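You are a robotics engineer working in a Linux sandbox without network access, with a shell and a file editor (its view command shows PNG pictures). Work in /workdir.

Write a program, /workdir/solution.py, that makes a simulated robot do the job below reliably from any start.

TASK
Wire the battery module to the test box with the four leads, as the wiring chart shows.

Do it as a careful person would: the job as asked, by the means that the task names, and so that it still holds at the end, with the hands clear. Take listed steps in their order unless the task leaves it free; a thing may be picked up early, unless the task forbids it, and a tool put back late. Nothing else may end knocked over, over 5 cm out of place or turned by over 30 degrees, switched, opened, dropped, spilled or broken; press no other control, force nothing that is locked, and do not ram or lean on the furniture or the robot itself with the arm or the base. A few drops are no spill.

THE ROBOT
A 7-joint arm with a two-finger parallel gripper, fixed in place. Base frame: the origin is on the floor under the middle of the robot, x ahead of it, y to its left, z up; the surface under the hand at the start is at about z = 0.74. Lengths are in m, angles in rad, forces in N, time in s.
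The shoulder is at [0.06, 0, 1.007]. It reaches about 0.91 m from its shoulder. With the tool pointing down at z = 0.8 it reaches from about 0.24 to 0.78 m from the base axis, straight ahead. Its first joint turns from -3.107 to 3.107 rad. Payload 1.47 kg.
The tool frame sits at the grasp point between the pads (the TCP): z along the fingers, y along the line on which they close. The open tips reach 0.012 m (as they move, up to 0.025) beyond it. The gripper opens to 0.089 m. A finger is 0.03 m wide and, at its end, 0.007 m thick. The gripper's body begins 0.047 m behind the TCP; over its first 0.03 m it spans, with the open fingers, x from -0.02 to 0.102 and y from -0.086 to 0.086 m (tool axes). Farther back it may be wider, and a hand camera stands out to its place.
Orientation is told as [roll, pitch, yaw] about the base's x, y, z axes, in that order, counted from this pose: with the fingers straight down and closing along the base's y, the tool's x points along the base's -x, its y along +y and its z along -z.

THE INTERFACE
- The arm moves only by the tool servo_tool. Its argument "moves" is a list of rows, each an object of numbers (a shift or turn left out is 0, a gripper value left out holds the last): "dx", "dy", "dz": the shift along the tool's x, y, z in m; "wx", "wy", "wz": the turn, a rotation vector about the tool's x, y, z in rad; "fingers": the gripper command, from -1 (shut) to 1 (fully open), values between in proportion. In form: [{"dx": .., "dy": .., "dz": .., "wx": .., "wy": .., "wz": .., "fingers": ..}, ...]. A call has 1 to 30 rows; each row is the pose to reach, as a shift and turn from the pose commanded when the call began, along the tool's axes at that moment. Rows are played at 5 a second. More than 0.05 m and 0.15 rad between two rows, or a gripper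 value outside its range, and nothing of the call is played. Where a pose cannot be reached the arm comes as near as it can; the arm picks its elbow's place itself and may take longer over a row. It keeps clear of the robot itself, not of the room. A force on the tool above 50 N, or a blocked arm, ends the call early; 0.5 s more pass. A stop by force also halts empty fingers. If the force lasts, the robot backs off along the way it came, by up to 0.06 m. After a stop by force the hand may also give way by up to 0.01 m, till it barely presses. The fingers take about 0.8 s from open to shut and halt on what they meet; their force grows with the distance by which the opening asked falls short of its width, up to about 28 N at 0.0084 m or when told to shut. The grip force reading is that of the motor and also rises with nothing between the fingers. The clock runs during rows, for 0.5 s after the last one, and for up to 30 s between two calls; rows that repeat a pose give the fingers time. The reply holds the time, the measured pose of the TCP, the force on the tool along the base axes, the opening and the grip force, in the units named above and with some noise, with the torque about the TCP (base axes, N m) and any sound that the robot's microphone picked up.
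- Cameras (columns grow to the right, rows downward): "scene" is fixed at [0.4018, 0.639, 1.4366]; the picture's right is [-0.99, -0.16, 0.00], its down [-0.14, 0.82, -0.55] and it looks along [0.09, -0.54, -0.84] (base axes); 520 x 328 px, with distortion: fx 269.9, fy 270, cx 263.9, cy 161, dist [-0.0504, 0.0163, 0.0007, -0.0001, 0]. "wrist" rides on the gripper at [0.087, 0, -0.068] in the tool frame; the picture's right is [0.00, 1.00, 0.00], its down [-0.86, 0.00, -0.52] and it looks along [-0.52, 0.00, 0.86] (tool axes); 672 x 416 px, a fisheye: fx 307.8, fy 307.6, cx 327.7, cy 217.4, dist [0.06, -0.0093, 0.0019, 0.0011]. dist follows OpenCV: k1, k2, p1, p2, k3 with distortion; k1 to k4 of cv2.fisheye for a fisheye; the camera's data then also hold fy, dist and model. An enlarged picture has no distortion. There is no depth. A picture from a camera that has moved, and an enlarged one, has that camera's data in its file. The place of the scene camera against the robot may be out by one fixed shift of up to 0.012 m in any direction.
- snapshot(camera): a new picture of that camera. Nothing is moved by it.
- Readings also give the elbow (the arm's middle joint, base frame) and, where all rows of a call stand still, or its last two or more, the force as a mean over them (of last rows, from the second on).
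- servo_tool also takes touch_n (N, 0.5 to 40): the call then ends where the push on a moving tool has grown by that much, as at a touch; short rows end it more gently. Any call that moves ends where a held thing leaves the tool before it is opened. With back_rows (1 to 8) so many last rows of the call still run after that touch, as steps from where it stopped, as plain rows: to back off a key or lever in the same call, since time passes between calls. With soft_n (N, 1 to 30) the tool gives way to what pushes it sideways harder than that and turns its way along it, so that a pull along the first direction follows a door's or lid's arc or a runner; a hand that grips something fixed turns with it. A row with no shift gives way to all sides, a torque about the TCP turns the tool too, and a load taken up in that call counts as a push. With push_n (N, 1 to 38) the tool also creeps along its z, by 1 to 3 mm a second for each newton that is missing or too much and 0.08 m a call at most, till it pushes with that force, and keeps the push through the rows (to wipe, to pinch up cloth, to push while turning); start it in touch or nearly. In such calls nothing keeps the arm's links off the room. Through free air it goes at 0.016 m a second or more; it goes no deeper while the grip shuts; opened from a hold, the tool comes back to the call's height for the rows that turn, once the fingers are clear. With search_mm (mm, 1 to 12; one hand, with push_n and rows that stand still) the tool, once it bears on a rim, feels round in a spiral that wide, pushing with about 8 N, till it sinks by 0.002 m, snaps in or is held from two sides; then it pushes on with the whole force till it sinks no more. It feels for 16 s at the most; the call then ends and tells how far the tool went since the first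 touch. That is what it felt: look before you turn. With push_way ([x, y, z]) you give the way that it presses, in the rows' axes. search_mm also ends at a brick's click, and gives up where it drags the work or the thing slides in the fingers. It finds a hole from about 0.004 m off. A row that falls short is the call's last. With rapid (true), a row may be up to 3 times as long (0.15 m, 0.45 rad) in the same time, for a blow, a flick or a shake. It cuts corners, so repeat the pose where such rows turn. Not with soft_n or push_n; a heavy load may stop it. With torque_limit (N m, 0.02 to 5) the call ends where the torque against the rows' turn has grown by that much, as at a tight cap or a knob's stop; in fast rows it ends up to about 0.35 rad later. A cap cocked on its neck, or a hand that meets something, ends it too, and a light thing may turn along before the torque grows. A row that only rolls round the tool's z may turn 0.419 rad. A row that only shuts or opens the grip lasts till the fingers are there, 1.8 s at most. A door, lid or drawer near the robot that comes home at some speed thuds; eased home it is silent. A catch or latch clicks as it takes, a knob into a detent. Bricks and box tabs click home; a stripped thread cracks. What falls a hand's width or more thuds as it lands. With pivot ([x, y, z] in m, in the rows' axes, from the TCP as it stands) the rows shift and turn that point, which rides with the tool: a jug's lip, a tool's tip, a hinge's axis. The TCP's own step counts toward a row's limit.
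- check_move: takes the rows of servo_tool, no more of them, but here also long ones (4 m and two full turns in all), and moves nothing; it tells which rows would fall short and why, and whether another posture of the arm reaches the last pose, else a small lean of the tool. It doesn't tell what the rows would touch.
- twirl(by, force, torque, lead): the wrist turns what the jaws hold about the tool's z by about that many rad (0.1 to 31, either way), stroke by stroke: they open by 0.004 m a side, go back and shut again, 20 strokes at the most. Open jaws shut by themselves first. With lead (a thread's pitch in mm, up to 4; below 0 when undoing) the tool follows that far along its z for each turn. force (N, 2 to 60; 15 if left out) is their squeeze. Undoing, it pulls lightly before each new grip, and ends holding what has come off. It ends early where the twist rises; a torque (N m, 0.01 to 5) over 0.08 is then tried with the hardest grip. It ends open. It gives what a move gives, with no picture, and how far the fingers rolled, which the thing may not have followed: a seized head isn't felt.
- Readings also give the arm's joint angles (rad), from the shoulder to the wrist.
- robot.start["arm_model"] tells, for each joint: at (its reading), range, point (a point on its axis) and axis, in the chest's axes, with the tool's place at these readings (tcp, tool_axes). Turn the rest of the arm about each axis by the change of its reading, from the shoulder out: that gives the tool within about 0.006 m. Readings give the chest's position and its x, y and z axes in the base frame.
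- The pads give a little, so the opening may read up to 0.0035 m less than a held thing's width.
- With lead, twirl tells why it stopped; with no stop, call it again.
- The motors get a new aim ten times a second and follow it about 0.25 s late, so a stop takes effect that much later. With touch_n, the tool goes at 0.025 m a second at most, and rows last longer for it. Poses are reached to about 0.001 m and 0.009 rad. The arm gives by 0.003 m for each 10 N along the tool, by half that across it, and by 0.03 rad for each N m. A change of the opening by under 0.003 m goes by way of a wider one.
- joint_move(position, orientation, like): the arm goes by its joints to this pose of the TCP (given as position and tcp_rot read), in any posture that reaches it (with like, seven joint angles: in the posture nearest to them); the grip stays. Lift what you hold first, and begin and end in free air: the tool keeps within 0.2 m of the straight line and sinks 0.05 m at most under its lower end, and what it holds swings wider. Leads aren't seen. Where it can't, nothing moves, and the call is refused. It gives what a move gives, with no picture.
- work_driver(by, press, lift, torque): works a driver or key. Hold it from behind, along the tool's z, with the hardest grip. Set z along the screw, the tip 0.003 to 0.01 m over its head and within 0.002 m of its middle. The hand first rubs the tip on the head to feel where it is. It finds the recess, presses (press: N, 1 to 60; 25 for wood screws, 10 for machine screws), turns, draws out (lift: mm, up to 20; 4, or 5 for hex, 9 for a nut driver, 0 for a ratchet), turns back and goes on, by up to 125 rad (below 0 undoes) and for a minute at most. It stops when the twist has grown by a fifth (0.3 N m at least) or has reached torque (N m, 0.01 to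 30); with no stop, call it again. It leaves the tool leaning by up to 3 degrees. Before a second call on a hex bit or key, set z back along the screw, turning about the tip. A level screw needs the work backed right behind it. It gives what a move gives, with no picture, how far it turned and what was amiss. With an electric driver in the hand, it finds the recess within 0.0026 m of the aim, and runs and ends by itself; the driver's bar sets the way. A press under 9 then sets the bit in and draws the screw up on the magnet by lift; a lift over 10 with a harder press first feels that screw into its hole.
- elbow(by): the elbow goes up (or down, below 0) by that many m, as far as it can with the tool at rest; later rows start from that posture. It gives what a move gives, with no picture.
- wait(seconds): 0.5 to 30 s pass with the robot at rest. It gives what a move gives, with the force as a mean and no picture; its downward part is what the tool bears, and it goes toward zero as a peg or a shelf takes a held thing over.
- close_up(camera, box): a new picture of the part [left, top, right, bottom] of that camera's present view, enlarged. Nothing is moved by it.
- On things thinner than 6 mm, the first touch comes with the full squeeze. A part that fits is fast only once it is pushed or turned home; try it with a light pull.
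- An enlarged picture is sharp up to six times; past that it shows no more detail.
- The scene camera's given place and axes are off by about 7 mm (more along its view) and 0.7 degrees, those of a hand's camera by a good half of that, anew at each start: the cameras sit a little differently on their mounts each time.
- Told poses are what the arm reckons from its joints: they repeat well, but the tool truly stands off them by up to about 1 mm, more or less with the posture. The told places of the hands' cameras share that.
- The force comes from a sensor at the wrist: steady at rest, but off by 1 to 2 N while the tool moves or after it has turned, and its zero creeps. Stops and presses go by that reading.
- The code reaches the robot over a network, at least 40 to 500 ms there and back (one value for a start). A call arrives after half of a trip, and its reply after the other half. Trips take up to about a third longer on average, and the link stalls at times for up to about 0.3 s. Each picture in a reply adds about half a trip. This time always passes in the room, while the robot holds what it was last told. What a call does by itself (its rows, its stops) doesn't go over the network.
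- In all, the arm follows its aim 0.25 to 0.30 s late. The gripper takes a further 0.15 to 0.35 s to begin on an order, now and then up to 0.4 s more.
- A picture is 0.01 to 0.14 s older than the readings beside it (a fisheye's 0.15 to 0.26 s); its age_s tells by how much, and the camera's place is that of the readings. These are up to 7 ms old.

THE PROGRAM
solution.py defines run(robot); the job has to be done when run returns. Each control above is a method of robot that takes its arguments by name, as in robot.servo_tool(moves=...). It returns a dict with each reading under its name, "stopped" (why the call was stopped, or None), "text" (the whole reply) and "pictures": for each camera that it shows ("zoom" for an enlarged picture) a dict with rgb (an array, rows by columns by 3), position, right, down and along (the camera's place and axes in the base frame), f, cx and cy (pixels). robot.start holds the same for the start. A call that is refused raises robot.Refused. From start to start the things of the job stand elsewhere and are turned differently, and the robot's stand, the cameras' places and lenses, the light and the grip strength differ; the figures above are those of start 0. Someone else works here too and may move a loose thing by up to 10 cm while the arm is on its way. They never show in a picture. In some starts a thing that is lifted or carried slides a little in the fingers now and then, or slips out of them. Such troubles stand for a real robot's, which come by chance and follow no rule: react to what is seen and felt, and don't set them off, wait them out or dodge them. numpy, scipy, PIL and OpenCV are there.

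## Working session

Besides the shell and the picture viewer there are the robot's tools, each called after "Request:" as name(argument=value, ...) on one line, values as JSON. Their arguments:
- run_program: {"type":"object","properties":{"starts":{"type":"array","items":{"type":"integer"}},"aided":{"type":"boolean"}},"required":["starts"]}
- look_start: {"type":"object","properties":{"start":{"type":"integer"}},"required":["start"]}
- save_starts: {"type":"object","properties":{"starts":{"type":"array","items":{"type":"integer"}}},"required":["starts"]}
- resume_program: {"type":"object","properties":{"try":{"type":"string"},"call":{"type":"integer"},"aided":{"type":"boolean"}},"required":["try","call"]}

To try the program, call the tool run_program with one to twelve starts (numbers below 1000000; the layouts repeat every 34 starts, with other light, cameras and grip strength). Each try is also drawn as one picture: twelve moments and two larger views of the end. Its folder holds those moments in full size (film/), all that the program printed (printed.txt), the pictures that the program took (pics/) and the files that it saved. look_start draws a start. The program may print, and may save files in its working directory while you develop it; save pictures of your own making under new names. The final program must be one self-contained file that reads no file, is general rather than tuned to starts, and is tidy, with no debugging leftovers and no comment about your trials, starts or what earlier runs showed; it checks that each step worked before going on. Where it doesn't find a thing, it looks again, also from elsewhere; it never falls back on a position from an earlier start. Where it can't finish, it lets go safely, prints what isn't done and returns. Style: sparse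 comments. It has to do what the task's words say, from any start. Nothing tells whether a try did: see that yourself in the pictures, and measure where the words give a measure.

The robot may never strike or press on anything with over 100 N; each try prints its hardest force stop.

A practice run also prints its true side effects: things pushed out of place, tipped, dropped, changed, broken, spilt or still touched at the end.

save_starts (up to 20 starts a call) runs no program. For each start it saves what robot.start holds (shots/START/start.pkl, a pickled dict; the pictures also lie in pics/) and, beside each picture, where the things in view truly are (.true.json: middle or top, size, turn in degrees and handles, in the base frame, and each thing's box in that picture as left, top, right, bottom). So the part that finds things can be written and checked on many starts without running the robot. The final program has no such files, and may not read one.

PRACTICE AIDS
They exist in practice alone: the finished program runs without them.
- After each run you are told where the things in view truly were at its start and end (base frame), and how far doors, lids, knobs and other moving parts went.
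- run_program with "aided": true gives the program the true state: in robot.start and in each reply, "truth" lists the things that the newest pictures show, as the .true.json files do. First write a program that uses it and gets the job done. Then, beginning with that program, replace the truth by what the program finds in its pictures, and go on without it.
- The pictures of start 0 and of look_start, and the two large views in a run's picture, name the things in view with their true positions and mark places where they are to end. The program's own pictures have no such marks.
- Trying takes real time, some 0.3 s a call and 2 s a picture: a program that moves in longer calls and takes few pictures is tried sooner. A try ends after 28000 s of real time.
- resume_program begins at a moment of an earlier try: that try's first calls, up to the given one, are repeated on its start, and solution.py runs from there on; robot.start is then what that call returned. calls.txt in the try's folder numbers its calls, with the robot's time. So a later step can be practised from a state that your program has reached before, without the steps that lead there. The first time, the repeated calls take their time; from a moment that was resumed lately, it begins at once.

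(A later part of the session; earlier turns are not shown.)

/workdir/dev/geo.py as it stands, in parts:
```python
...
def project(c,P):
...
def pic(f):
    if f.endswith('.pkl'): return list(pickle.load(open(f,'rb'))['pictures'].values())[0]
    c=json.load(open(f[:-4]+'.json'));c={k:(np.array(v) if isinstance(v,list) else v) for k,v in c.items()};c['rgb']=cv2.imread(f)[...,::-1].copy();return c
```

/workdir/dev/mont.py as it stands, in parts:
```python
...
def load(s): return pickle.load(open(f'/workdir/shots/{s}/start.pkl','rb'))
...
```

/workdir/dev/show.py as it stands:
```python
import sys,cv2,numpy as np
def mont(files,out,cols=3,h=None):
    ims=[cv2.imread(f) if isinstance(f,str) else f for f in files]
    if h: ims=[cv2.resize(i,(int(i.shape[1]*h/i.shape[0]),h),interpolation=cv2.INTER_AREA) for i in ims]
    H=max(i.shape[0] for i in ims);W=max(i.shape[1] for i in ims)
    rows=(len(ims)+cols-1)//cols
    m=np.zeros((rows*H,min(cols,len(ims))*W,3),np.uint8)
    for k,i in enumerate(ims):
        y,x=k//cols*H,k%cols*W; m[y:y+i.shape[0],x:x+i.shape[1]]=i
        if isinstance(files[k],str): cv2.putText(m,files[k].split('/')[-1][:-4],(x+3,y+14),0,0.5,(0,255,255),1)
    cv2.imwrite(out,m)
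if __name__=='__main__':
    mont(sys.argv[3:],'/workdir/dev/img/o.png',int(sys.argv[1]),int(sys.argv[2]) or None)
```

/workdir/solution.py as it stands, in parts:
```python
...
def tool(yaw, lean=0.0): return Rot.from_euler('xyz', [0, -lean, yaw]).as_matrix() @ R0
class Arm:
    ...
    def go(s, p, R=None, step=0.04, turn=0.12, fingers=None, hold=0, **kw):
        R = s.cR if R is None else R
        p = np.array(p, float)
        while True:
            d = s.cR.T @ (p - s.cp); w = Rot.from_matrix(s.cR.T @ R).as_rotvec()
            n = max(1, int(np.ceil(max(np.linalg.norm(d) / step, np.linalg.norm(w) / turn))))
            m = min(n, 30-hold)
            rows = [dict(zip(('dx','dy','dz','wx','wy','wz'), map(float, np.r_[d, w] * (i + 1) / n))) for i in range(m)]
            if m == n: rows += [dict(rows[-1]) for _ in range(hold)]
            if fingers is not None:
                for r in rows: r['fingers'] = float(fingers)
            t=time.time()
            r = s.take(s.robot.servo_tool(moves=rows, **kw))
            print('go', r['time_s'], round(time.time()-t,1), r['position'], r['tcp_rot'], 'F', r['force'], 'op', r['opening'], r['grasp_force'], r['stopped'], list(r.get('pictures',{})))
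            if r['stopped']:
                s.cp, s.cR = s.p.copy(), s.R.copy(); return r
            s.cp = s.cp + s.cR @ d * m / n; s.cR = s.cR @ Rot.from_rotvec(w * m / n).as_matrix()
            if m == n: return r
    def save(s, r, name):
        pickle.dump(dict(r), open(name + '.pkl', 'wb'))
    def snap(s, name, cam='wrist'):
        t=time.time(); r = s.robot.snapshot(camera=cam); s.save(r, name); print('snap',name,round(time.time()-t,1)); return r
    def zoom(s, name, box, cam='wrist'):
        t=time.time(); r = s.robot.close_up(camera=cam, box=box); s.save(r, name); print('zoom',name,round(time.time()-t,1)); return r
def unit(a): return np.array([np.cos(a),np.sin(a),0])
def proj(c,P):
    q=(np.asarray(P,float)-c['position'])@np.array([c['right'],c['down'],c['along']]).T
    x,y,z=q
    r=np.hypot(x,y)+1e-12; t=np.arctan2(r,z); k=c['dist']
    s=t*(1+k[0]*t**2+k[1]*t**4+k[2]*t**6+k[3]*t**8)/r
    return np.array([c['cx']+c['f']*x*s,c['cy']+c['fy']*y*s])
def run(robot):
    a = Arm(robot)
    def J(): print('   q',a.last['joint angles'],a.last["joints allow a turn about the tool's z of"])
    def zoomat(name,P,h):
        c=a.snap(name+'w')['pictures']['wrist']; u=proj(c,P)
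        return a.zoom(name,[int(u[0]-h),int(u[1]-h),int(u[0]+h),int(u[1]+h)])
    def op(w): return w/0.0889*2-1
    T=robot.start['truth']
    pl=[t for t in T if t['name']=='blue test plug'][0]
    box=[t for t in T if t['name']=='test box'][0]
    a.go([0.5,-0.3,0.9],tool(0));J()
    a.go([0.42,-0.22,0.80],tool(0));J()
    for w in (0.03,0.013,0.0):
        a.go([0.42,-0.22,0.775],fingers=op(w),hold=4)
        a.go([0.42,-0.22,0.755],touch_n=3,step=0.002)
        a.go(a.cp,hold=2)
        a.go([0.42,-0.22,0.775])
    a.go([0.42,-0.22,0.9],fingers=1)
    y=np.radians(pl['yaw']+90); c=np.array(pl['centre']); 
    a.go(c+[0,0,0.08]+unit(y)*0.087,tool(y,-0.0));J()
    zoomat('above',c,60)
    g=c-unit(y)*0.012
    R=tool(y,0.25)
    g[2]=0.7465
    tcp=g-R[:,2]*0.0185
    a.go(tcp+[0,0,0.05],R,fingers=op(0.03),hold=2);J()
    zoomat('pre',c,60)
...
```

View /workdir/dev/img/o.png

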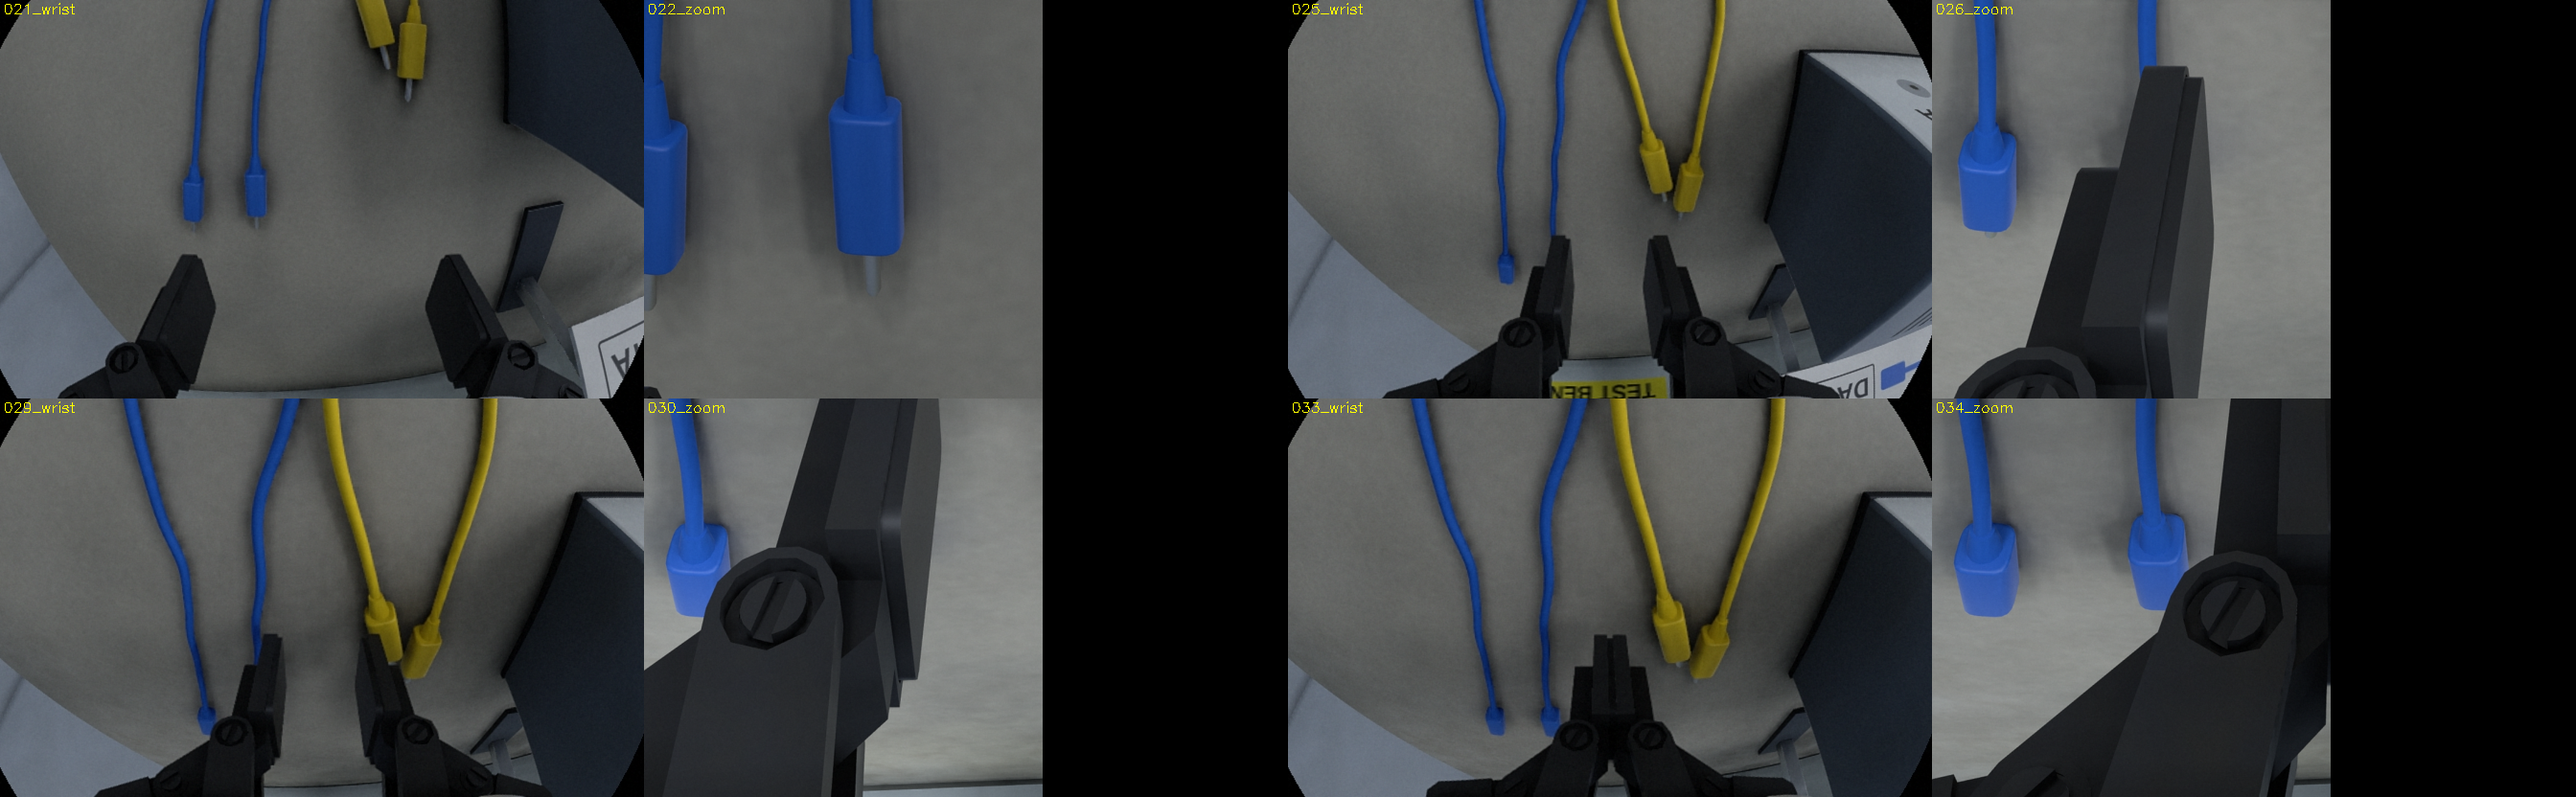

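```bash
cd /workdir; python3 - <<'E'
s=open('solution.py').read()
s=s.replace("            if m == n: return r\n    def save","            if np.linalg.norm(s.cp-s.p)>0.004 and not kw:\n                print(r['text']); s.cp,s.cR=s.p.copy(),s.R.copy(); return r\n            if m == n: return r\n    def save")
s=s.replace("""    a.go([0.42,-0.22,0.80],tool(0));J()
    for w in (0.03,0.013,0.0):""","""    for w in ():""").replace("    a.go([0.42,-0.22,0.9],fingers=1)\n","")
open('solution.py','w').write(s)
E
```

```text
(no output)
```

Request:
run_program(starts=[7], aided=true)

```text
start 7: the program ran to its end; ended at 41 s after 38 calls; force stops 0; side effects: none; picture: runs/006_start7/film.png
truly, at the start (base frame, m): red test lead middle [0.407, 0.475, 0.742]; red test plug middle [0.548, 0.417, 0.746], turned -121.0 degrees; red test plug middle [0.526, 0.379, 0.746], turned -121.0 degrees; black test lead middle [0.393, 0.27, 0.742]; black test plug middle [0.54, 0.315, 0.746], turned -81.0 degrees; black test plug middle [0.547, 0.272, 0.746], turned -81.0 degrees; yellow test lead middle [0.43, -0.332, 0.743]; yellow test plug middle [0.589, -0.335, 0.746], turned -100.0 degrees; yellow test plug middle [0.57, -0.353, 0.747], turned -82.0 degrees; blue test lead middle [0.516, -0.415, 0.744]; blue test plug middle [0.661, -0.441, 0.746], turned -104.0 degrees; blue test plug middle [0.657, -0.486, 0.746], turned -113.0 degrees; test box middle [0.57, -0.162, 0.798], turned -89.0 degrees; battery module middle [0.583, 0.106, 0.784], turned -82.0 degrees
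truly, at the end (base frame, m): red test lead middle [0.407, 0.475, 0.742]; red test plug middle [0.548, 0.417, 0.746], turned -121.0 degrees; red test plug middle [0.526, 0.379, 0.746], turned -121.0 degrees; black test lead middle [0.393, 0.27, 0.742]; black test plug middle [0.54, 0.315, 0.746], turned -81.0 degrees; yellow test lead middle [0.435, -0.329, 0.743]; yellow test plug middle [0.589, -0.335, 0.746], turned -100.0 degrees; yellow test plug middle [0.581, -0.352, 0.746], turned -94.0 degrees; blue test lead middle [0.487, -0.367, 0.759]; blue test plug middle [0.493, -0.235, 0.785], turned -89.0 degrees; blue test plug middle [0.657, -0.486, 0.747], turned -113.0 degrees; test box middle [0.57, -0.162, 0.798], turned -89.0 degrees
asp_force: 22.2
joint angles: [-0.815, 0.19, 0.26, 2.433, 0.284, 0.326, 2.299]
elbow: [0.142, -0.067, 1.2849]
joints allow a turn about the tool's z of: [0.873, -6.283]
chest position: [-0.0, 0.0001, 1.0071]
chest axes: [[1.0, 0.0, 0.0], [0.0, 1.0, 0.0], [0.0, 0.0, 1.0]]
stopped in row 7: the force on the tool changed by as much as was asked; the commanded pose now lies on the row's line, as far along as the tool got
snap touchw 1.5
zoom touch 1.5
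time_s: 33.0
position: [0.4775, -0.2345, 0.8067]
tcp_rot: [0.007, -0.209, 0.014]
force: [-1.2, 0.7, 0.4]
mean force: [-8.01, 1.07, 1.61]
wrist_torque: [-0.05, 0.12, 0.03]
opening: 0.0128
grasp_force: 21.5
joint angles: [-0.738, 0.213, 0.202, 2.363, 0.19, 0.403, 2.416]
elbow: [0.1499, -0.068, 1.2828]
joints allow a turn about the tool's z of: [0.698, -6.283]
the tool went since the first touch: [0.0148, 0.0036, 0.005]
chest position: [-0.0, 0.0001, 1.0071]
chest axes: [[1.0, 0.0, 0.0], [0.0, 1.0, 0.0], [0.0, 0.0, 1.0]]
heard: snap
stopped in row 5: it sank and bears again, or is held from two sides; the commanded pose is now the measured one
snap inw 2.0
zoom in 1.5
[{'name': 'blue test plug', 'centre': [0.493, -0.235, 0.785], 'size': [0.013, 0.013, 0.054], 'yaw': -89.0, 'tilt': 91, 'foot_top_z': [0.778, 0.792]}, {'name': 'blue test plug', 'centre': [0.657, -0.486, 0.747], 'size': [0.013, 0.013, 0.054], 'yaw': -113.0, 'tilt': 90, 'foot_top_z': [0.74, 0.754]}]
go 34.9 1.8 [0.4774, -0.2345, 0.8066] [0.007, -0.211, 0.012] F [2.7, -0.6, -1.1] op 0.0128 22.3 None []
go 37.2 1.4 [0.4763, -0.2343, 0.8064] [0.007, -0.211, 0.012] F [0.1, 0.0, 0.0] op 0.0279 0.0 None []
go 38.3 0.9 [0.4562, -0.234, 0.8657] [0.007, -0.213, 0.012] F [0.1, -0.2, 0.0] op 0.0279 0.1 None []
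snap afterw 1.8
zoom after 1.3
[{'name': 'blue test lead', 'centre': [0.487, -0.367, 0.759], 'corners': [[0.414, -0.362, 0.755], [0.634, -0.476, 0.747], [0.634, -0.476, 0.747], [0.468, -0.235, 0.785]], 'top_z': 0.79}, {'name': 'blue test plug', 'centre': [0.493, -0.235, 0.785], 'size': [0.013, 0.013, 0.054], 'yaw': -89.0, 'tilt': 91, 'foot_top_z': [0.778, 0.792]}, {'name': 'blue test plug', 'centre': [0.657, -0.486, 0.747], 'size': [0.013, 0.013, 0.054], 'yaw': -113.0, 'tilt': 90, 'foot_top_z': [0.74, 0.754]}, {'name': 'test box', 'centre': [0.57, -0.162, 0.798], 'size': [0.22, 0.13, 0.115], 'yaw': -89.0, 'tilt': 0, 'foot_top_z': [0.74, 0.855]}]
go 40.6 1.2 [0.4993, -0.3007, 1.0486] [0.005, -0.002, -0.004] F [0.3, 0.0, 0.0] op 0.0279 0.1 None []
snap end 1.4
```

```bash
cd /workdir; head -62 runs/006_start7/printed.txt | grep -v "^snap\|^zoom\|chest" | cut -c1-330; python3 dev/show.py 4 450 $(ls runs/006_start7/pics/*zoom.png | sed -n '3,10p')
```

```text
go 1.9 1.0 [0.4999, -0.3005, 0.8999] [0.002, 0.002, 0.002] F [-0.2, -0.1, 0.5] op 0.0889 0.0 None []
   q [-0.737, 0.279, 0.148, 1.89, -0.047, 0.979, 2.573] [0.524, -6.283]
go 4.1 1.4 [0.6556, -0.4027, 0.8523] [-0.002, -0.004, -0.157] F [-0.6, 0.3, -0.1] op 0.0889 0.0 None []
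time_s: 4.1
position: [0.6556, -0.4027, 0.8523]
tcp_rot: [-0.002, -0.004, -0.157]
force: [-0.6, 0.3, -0.1]
wrist_torque: [-0.04, -0.08, 0.0]
opening: 0.0889
grasp_force: 0.0
joint angles: [-0.609, 1.222, 0.061, 0.454, -0.058, 1.463, 2.717]
elbow: [0.302, -0.1649, 1.058]
out of reach, approached as far as the arm can: row 6 (row 6: the arm is stretched; short by 0.035 m and 0.035 rad)
joints allow a turn about the tool's z of: [0.349, -5.76]
   q [-0.609, 1.222, 0.061, 0.454, -0.058, 1.463, 2.717] [0.349, -5.76]
go 6.4 0.9 [0.6443, -0.4373, 0.8148] [0.0, -0.248, -0.245] F [-0.3, 0.2, 0.1] op 0.0304 0.0 None []
   q [-0.733, 0.925, 0.105, 1.175, 0.028, 0.82, 2.69] [0.524, -6.109]
go 8.1 0.6 [0.6443, -0.4365, 0.77] [0.002, -0.248, -0.245] F [-0.1, 0.4, 0.4] op 0.0304 0.0 None []
go 9.7 0.8 [0.6442, -0.4375, 0.7679] [0.0, -0.246, -0.245] F [0.0, 0.1, 0.5] op 0.0304 0.1 stopped in row 3: the force on the tool changed by as much as was asked; the commanded pose now lies on the row's line, as far along as the tool got []
go 13.0 2.4 [0.6442, -0.4375, 0.7684] [0.0, -0.248, -0.245] F [0.3, -0.2, 1.5] op 0.0128 22.2 None []
go 14.8 2.1 [0.6437, -0.4371, 0.8471] [0.0, -0.246, -0.245] F [0.1, 0.2, -0.2] op 0.0128 22.3 None []
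go 17.8 5.1 [0.372, -0.3197, 0.8514] [0.001, -0.253, 0.017] F [0.2, -0.2, -0.5] op 0.0128 22.0 None []
   q [-1.037, 0.017, 0.185, 2.436, 0.367, 0.553, 1.972] [1.047, -4.887]
go 19.1 2.9 [0.4317, -0.238, 0.8016] [0.001, -0.253, 0.017] F [-0.1, 0.1, -0.3] op 0.0128 22.1 None []
   q [-0.873, 0.122, 0.284, 2.519, 0.363, 0.318, 2.196] [0.873, -6.283]
go 20.8 1.3 [0.4537, -0.239, 0.8022] [0.001, -0.253, 0.016] F [-0.2, -0.3, -0.2] op 0.0128 22.3 None []
   q [-0.836, 0.169, 0.269, 2.456, 0.305, 0.325, 2.269] [0.873, -6.283]
go 23.6 2.8 [0.4624, -0.2379, 0.8015] [0.001, -0.251, 0.017] F [-0.9, 0.3, 0.3] op 0.0128 22.2 stopped in row 7: the force on the tool changed by as much as was asked; the commanded pose now lies on the row's line, as far along as the tool got []
time_s: 23.6
position: [0.4624, -0.2379, 0.8015]
tcp_rot: [0.001, -0.251, 0.017]
force: [-0.9, 0.3, 0.3]
wrist_torque: [-0.03, 0.04, -0.01]
opening: 0.0128
grasp_force: 22.2
joint angles: [-0.815, 0.19, 0.26, 2.433, 0.284, 0.326, 2.299]
elbow: [0.142, -0.067, 1.2849]
joints allow a turn about the tool's z of: [0.873, -6.283]
stopped in row 7: the force on the tool changed by as much as was asked; the commanded pose now lies on the row's line, as far along as the tool got
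time_s: 33.0
position: [0.4775, -0.2345, 0.8067]
```

View /workdir/dev/img/o.png

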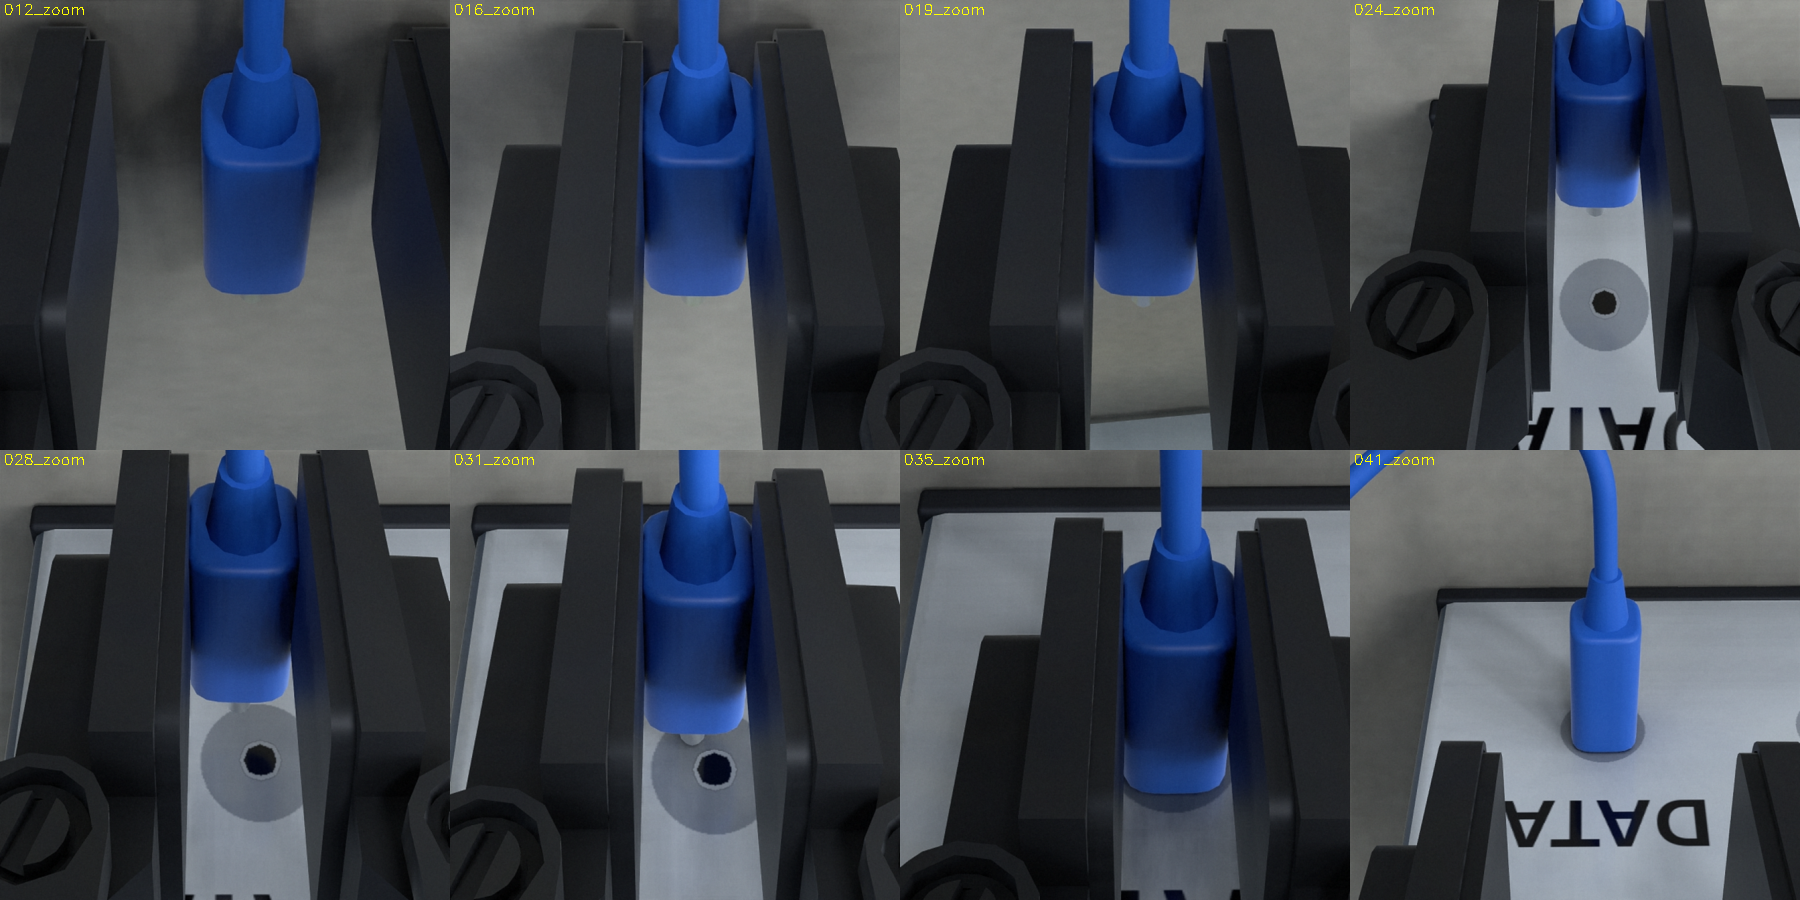

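```bash
cd /workdir; python3 - <<'E'
s=open('solution.py').read()
i=s.index('    T=robot.start')
open('dev/head.py','w').write(s[:i])
s=s[:i]+'''
    def yawto(p,y,lean=0.15,**k):
        r=a.go(p,tool(y,lean),**k);print('   q',r['joint angles'],r['elbow'],[l for l in r['text'].split('\\n') if 'row' in l or 'allow' in l])
    a.go([0.40,0,1.1],tool(0,0.2));J()
    a.snap('s1')
    a.go([0.30,0,1.0],tool(0,0.3));J()
    a.snap('s2')
    a.go([0.40,0,1.05],tool(0,0.9));J()
    a.snap('s3');a.zoom('s3z',[186,60,486,360])
    a.go([0.40,-0.1,0.95],tool(0,0.2));J()
    for y in (0,-0.2,-0.4,-0.6,-0.8,-1.0,0):
        yawto([0.45,0.0,0.9],y)
    sc=robot.start['pictures']['scene']
    def scz(name,h=45):
        P=a.p-a.R[:,2]*0.08
        q=(P-sc['position'])@np.array([sc['right'],sc['down'],sc['along']]).T
        u=sc['cx']+sc['f']*q[0]/q[2];v=sc['cy']+sc['f']*q[1]/q[2]
        r=a.zoom(name,[int(max(0,u-h)),int(max(0,v-h)),int(min(520,u+h)),int(min(328,v+h))],'scene')
        pickle.dump((a.p,a.R),open(name+'_pose.pkl','wb'))
    P=np.array([0.33,-0.30,1.0])
    d=P+[0,0,0.08]-sc['position'];d/=np.linalg.norm(d)
    y=np.array(d);z=np.array([0,0,-1.])-y*(-y[2]);z/=np.linalg.norm(z);x=np.cross(y,z)
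    R=np.array([x,y,z]).T
    a.go(P,R,fingers=op(0.03),hold=3);J();scz('side',60)
    a.go(P,R@Rot.from_rotvec([0,0,-np.pi/2]).as_matrix());J();scz('front',60)
    a.go(a.cp,fingers=1,hold=4);scz('fronto',60)
'''
open('solution.py','w').write(s)
E
python3 - <<'E'
import json
z=set()
for s in range(34):
    for c in('scene','wrist'):
        for t in json.load(open(f'/workdir/shots/{s}/pics/000_{c}.true.json'))['things']:
            z.add((t['name'],tuple(t.get('foot_top_z',[])),tuple(t.get('size',[]))))
print(sorted(x for x in z if 'plug' not in x[0]))
E
```

```text
[('battery module', (0.74, 0.828), (0.22, 0.13, 0.088)), ('black test lead', (), ()), ('blue test lead', (), ()), ('red test lead', (), ()), ('test box', (0.74, 0.855), (0.22, 0.13, 0.115)), ('yellow test lead', (), ())]
```

Request:
run_program(starts=[7], aided=true)

```text
start 7: the program ran to its end; ended at 28 s after 21 calls; force stops 0; side effects: none; picture: runs/007_start7/film.png
truly, at the start (base frame, m): red test lead middle [0.407, 0.475, 0.742]; red test plug middle [0.548, 0.417, 0.746], turned -121.0 degrees; red test plug middle [0.526, 0.379, 0.746], turned -121.0 degrees; black test lead middle [0.393, 0.27, 0.742]; black test plug middle [0.54, 0.315, 0.746], turned -81.0 degrees; black test plug middle [0.547, 0.272, 0.746], turned -81.0 degrees; yellow test lead middle [0.43, -0.332, 0.743]; yellow test plug middle [0.589, -0.335, 0.746], turned -100.0 degrees; yellow test plug middle [0.57, -0.353, 0.747], turned -82.0 degrees; blue test lead middle [0.516, -0.415, 0.744]; blue test plug middle [0.661, -0.441, 0.746], turned -104.0 degrees; blue test plug middle [0.657, -0.486, 0.746], turned -113.0 degrees; test box middle [0.57, -0.162, 0.798], turned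 -89.0 degrees; battery module middle [0.583, 0.106, 0.784], turned -82.0 degrees
truly, at the end (base frame, m): red test lead middle [0.407, 0.475, 0.742]; red test plug middle [0.548, 0.417, 0.746], turned -121.0 degrees; red test plug middle [0.526, 0.379, 0.746], turned -121.0 degrees; black test lead middle [0.393, 0.27, 0.742]; black test plug middle [0.54, 0.315, 0.746], turned -81.0 degrees; black test plug middle [0.547, 0.272, 0.746], turned -81.0 degrees; yellow test lead middle [0.43, -0.332, 0.743]; yellow test plug middle [0.589, -0.335, 0.746], turned -100.0 degrees; yellow test plug middle [0.57, -0.353, 0.747], turned -82.0 degrees; blue test lead middle [0.516, -0.415, 0.744]; blue test plug middle [0.661, -0.441, 0.746], turned -104.0 degrees; blue test plug middle [0.657, -0.486, 0.746], turned -113.0 degrees; test box middle [0.57, -0.162, 0.798], turned -89.0 degrees
.152, -0.202] F [-0.2, 0.1, 0.1] op 0.0889 0.1 None []
   q [-0.815, -0.398, 0.822, 2.562, 0.391, 0.742, 3.058] [0.0329, 0.085, 1.2912] ["joints allow a turn about the tool's z of: [0.524, -6.283]"]
go 12.2 1.4 [0.4501, 0.0, 0.9] [0.002, -0.152, -0.4] F [0.1, 0.3, 0.4] op 0.0889 0.0 None []
   q [-1.133, -0.611, 1.122, 2.525, 0.67, 0.867, 3.058] [0.0401, 0.1551, 1.26] ["joints allow a turn about the tool's z of: [0.349, -6.283]"]
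go 13.3 0.8 [0.4496, 0.0001, 0.8995] [0.002, -0.152, -0.602] F [-0.1, 0.5, 0.4] op 0.0889 0.0 None []
   q [-1.337, -0.944, 1.248, 2.478, 0.951, 1.11, 3.061] [0.0558, 0.2331, 1.192] ["joints allow a turn about the tool's z of: [0.0, -6.283]"]
go 14.4 0.8 [0.4496, -0.0001, 0.8995] [0.0, -0.152, -0.798] F [0.3, 0.2, 0.6] op 0.0889 0.1 None []
   q [-1.573, -1.538, 1.201, 2.412, 1.279, 1.637, 3.06] [0.1091, 0.292, 1.0361] ["joints allow a turn about the tool's z of: [0.0, -6.283]"]
go 15.5 0.8 [0.4487, -0.0023, 0.901] [0.0, -0.15, -0.878] F [-0.3, 0.6, 0.5] op 0.0889 0.0 None []
   q [-1.834, -2.021, 0.995, 2.386, 1.51, 2.133, 3.058] [0.1739, 0.255, 0.905] ['out of reach, approached as far as the arm can: row 2 (row 2: joint 2, 7 at its end (1 is at the shoulder); short by 0.002 m and 0.122 rad)', "joints allow a turn about the tool's z of: [0.0, -6.109]"]
go 18.1 1.7 [0.4487, -0.0025, 0.9006] [0.003, -0.145, 0.117] F [0.3, -0.1, -0.3] op 0.0889 0.2 None []
   q [-1.67, -1.606, 1.15, 2.44, 1.4, 1.805, 2.053] [0.137, 0.2871, 1.0179] ["joints allow a turn about the tool's z of: [0.873, -5.236]"]
go 21.2 2.8 [0.3659, -0.3143, 1.0003] [-0.682, 0.005, -0.567] F [-0.2, 0.1, 0.3] op 0.0304 0.1 None []
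time_s: 21.2
position: [0.3659, -0.3143, 1.0003]
tcp_rot: [-0.682, 0.005, -0.567]
force: [-0.2, 0.1, 0.3]
mean force: [-0.27, -0.17, 0.65]
wrist_torque: [0.03, -0.02, 0.02]
opening: 0.0304
grasp_force: 0.1
joint angles: [-2.405, -1.719, 1.098, 2.135, 0.997, 1.517, 2.215]
elbow: [0.3089, 0.1622, 0.987]
joints allow a turn about the tool's z of: [0.873, -6.283]
chest position: [-0.0, 0.0001, 1.0071]
chest axes: [[1.0, 0.0, 0.0], [0.0, 1.0, 0.0], [0.0, 0.0, 1.0]]
   q [-2.405, -1.719, 1.098, 2.135, 0.997, 1.517, 2.215] [0.873, -6.283]
zoom side 1.4
go 24.8 2.4 [0.3301, -0.2996, 0.9993] [-0.002, 0.681, 0.88] F [-0.2, 0.5, -0.1] op 0.0304 0.0 None []
   q [-2.236, -1.449, 1.192, 2.234, 0.717, 1.34, 0.876] [2.443, -4.887]
zoom front 1.7
go 27.6 1.8 [0.3302, -0.2996, 0.9996] [0.0, 0.68, 0.882] F [-0.2, 0.3, 0.0] op 0.0884 0.0 None []
zoom fronto 1.3
```

```bash
cd /workdir; python3 - <<'E'
import sys;sys.path.insert(0,'/workdir/dev')
from geo import *
from show import mont
D='/workdir/runs/007_start7/'
out=[]
for n,ax in (('side',0),('front',1),('fronto',1)):
    c=pic(D+n+'.pkl');p,R=pickle.load(open(D+n+'_pose.pkl','rb'))
    a,z=np.meshgrid(np.arange(-0.15,0.15,0.0005),np.arange(-0.26,0.05,0.0005))
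    P=p+a[...,None]*R[:,ax]+z[...,None]*R[:,2]
    uv=project(c,P).astype(np.float32)
    im=cv2.remap(c['rgb'],uv[...,0],uv[...,1],cv2.INTER_LINEAR)[...,::-1].copy()
    for g in range(0,600,40): cv2.line(im,(g+20,0),(g+20,620),(0,0,255) if g==280 else (0,160,160),1)
    for g in range(0,620,40): cv2.line(im,(0,g),(600,g),(0,0,255) if g==520 else (0,160,160),1)
    out.append(im)
out+=[D+'pics/'+f for f in sorted(__import__('os').listdir(D+'pics')) if f.endswith('png')][2:5]
mont(out,'/workdir/dev/img/o.png',3)
E
```

```text
(no output)
```

View /workdir/dev/img/o.png

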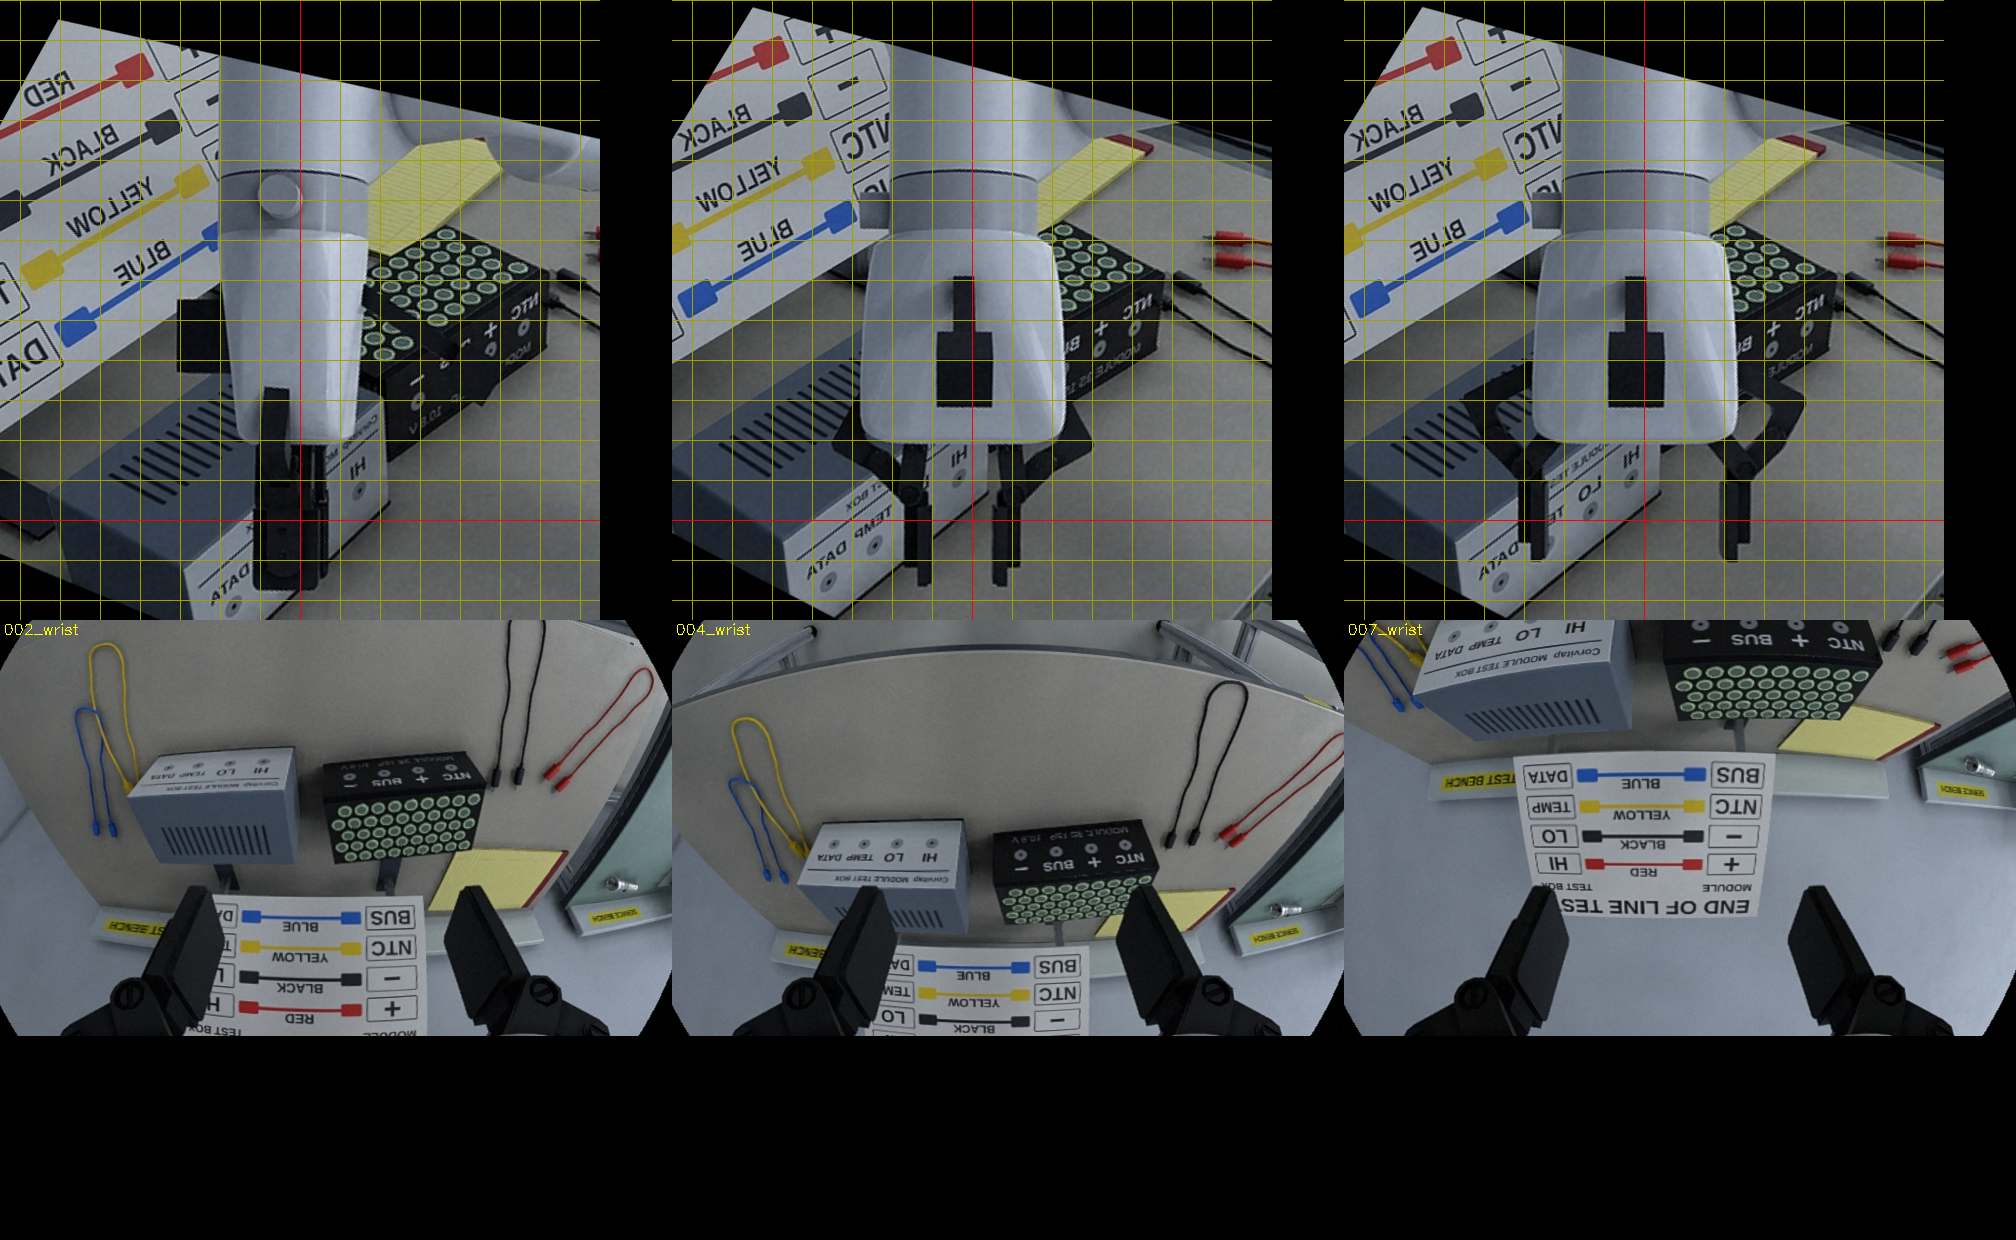

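```bash
cd /workdir; cat dev/head.py > solution.py; sed -i 's/^            print(.go./            if 0: print("go"/; s/; print(.snap.,name,round(time.time()-t,1))//; s/; print(.zoom.,name,round(time.time()-t,1))//; s/print(r\[.text.\]); s.cp/print("short",np.round(s.cp-s.p,3)); s.cp/' solution.py; cat >> solution.py <<'E'
    CAM=np.array([0.087,0,-0.068])
    TR={}
    def snap(n):
        r=a.snap(n); pickle.dump((a.p,a.R,a.last['joint angles'],a.last['opening']),open(n+'_pose.pkl','wb'))
        for t in r['truth']: TR[(t['name'],tuple(t['centre']))]=t
        return r['pictures']['wrist']
    def side(s):
        q=a.last['joint angles'][6]
        if q*s<0:
            for k in range(4): a.go(a.cp,a.cR@Rot.from_rotvec([0,0,s*np.pi/2]).as_matrix(),turn=0.4)
    for t in robot.start['truth']: TR[(t['name'],tuple(t['centre']))]=t
    a.go([0.33,0,1.06],tool(0,0.25));snap('s1')
    a.go([0.36,0,1.06],tool(0,0.85));snap('chart')
    a.go([0.36,0,1.0],tool(0,0.2),fingers=op(0.03))
    sg=np.sign(a.last['joint angles'][6])
    B={t['name']:t for t in TR.values() if 'box' in t['name'] or 'module' in t['name']}
    for nm in (['test box','battery module'] if sg>0 else ['battery module','test box']):
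        if nm not in B: print('no',nm); continue
        b=B[nm];yb=np.radians(b['yaw']+90);S=np.array(b['centre'])-unit(yb)*0.065;S[2]=0.785
        s=1 if nm=='test box' else -1
        if np.sign(a.last['joint angles'][6])!=s:
            a.go([0.40,0,1.0],tool(0,0));side(s)
        for k,(dy,lean,el,dist) in enumerate(((0,0.0,1.0,0.22),(0.1*s,0.5,0.6,0.22),(0.7*s,0.15,0.9,0.22))):
            y=yb+dy;R=tool(y,lean);C=S-unit(y)*dist*np.cos(el)+[0,0,dist*np.sin(el)]
            a.go(C-R@CAM,R)
            c=snap(f'{nm[:3]}{k}')
            U=np.array([proj(c,S+unit(yb+np.pi/2)*t+[0,0,z]) for t in(-0.095,0.095) for z in (-0.02,0.02)])
            lo=np.clip(U.min(0),0,[672,416]);hi=np.clip(U.max(0),0,[672,416])
            a.zoom(f'{nm[:3]}{k}z',[int(v) for v in (*lo,*hi)])
        a.go([0.40,-s*0.25,1.02],tool(0,0))
        a.go([0.43,-s*0.40,1.02],tool(0,0));snap(f'{nm[:3]}A')
        a.go([0.60,-s*0.36,1.0],tool(s*1.57,-0.1));snap(f'{nm[:3]}B')
        a.go([0.40,-s*0.25,1.02],tool(0,0))
    pickle.dump(list(TR.values()),open('truth.pkl','wb'))
E
```

```text
(no output)
```

Request:
run_program(starts=[21,1], aided=true)

```text
start 21: the program ran to its end; ended at 25 s after 20 calls; force stops 0; side effects: none; picture: runs/008_start21/film.png
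truly, at the start (base frame, m): red test lead middle [0.473, 0.405, 0.741]; red test plug middle [0.623, 0.436, 0.746], turned -87.0 degrees; red test plug middle [0.626, 0.392, 0.746], turned -87.0 degrees; black test lead middle [0.64, 0.369, 0.742]; black test plug middle [0.795, 0.378, 0.746], turned -120.0 degrees; blue test lead middle [0.637, -0.301, 0.742]; blue test plug middle [0.79, -0.31, 0.746], turned -102.0 degrees; blue test plug middle [0.781, -0.353, 0.746], turned -102.0 degrees; test box middle [0.678, -0.144, 0.798], turned -92.0 degrees
truly, at the end (base frame, m): red test lead middle [0.473, 0.405, 0.741]; red test plug middle [0.623, 0.436, 0.746], turned -87.0 degrees; red test plug middle [0.626, 0.392, 0.746], turned -87.0 degrees; black test lead middle [0.64, 0.369, 0.742]; blue test lead middle [0.637, -0.301, 0.742]; blue test plug middle [0.79, -0.31, 0.746], turned -102.0 degrees; blue test plug middle [0.781, -0.353, 0.746], turned -102.0 degrees; test box middle [0.678, -0.144, 0.798], turned -92.0 degrees
no battery module

start 1: the program ran to its end; ended at 49 s after 40 calls; force stops 0; side effects: none; picture: runs/008_start1/film.png
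truly, at the start (base frame, m): red test lead middle [0.331, 0.326, 0.742]; red test plug middle [0.472, 0.387, 0.746], turned -75.0 degrees; red test plug middle [0.483, 0.344, 0.746], turned -75.0 degrees; black test lead middle [0.584, 0.184, 0.742]; black test plug middle [0.687, 0.15, 0.746], turned -61.0 degrees; black test plug middle [0.709, 0.111, 0.746], turned -61.0 degrees; yellow test lead middle [0.498, -0.502, 0.742]; yellow test plug middle [0.621, -0.409, 0.746], turned -69.0 degrees; yellow test plug middle [0.641, -0.449, 0.746], turned -59.0 degrees; blue test lead middle [0.437, -0.523, 0.745]; blue test plug middle [0.579, -0.508, 0.747], turned -101.0 degrees; blue test plug middle [0.596, -0.553, 0.746], turned -100.0 degrees; battery module middle [0.551, 0.05, 0.784], turned -88.0 degrees; test box middle [0.592, -0.222, 0.798], turned -105.0 degrees
truly, at the end (base frame, m): red test lead middle [0.331, 0.326, 0.742]; red test plug middle [0.472, 0.387, 0.746], turned -75.0 degrees; red test plug middle [0.483, 0.344, 0.746], turned -75.0 degrees; black test lead middle [0.584, 0.184, 0.742]; black test plug middle [0.687, 0.15, 0.746], turned -61.0 degrees; black test plug middle [0.709, 0.111, 0.746], turned -61.0 degrees; yellow test lead middle [0.498, -0.502, 0.742]; yellow test plug middle [0.621, -0.409, 0.746], turned -69.0 degrees; yellow test plug middle [0.641, -0.449, 0.746], turned -59.0 degrees; blue test lead middle [0.437, -0.523, 0.745]; blue test plug middle [0.579, -0.508, 0.747], turned -101.0 degrees; blue test plug middle [0.596, -0.553, 0.746], turned -100.0 degrees; test box middle [0.592, -0.222, 0.798], turned -105.0 degrees; battery module middle [0.551, 0.05, 0.784], turned -88.0 degrees
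```

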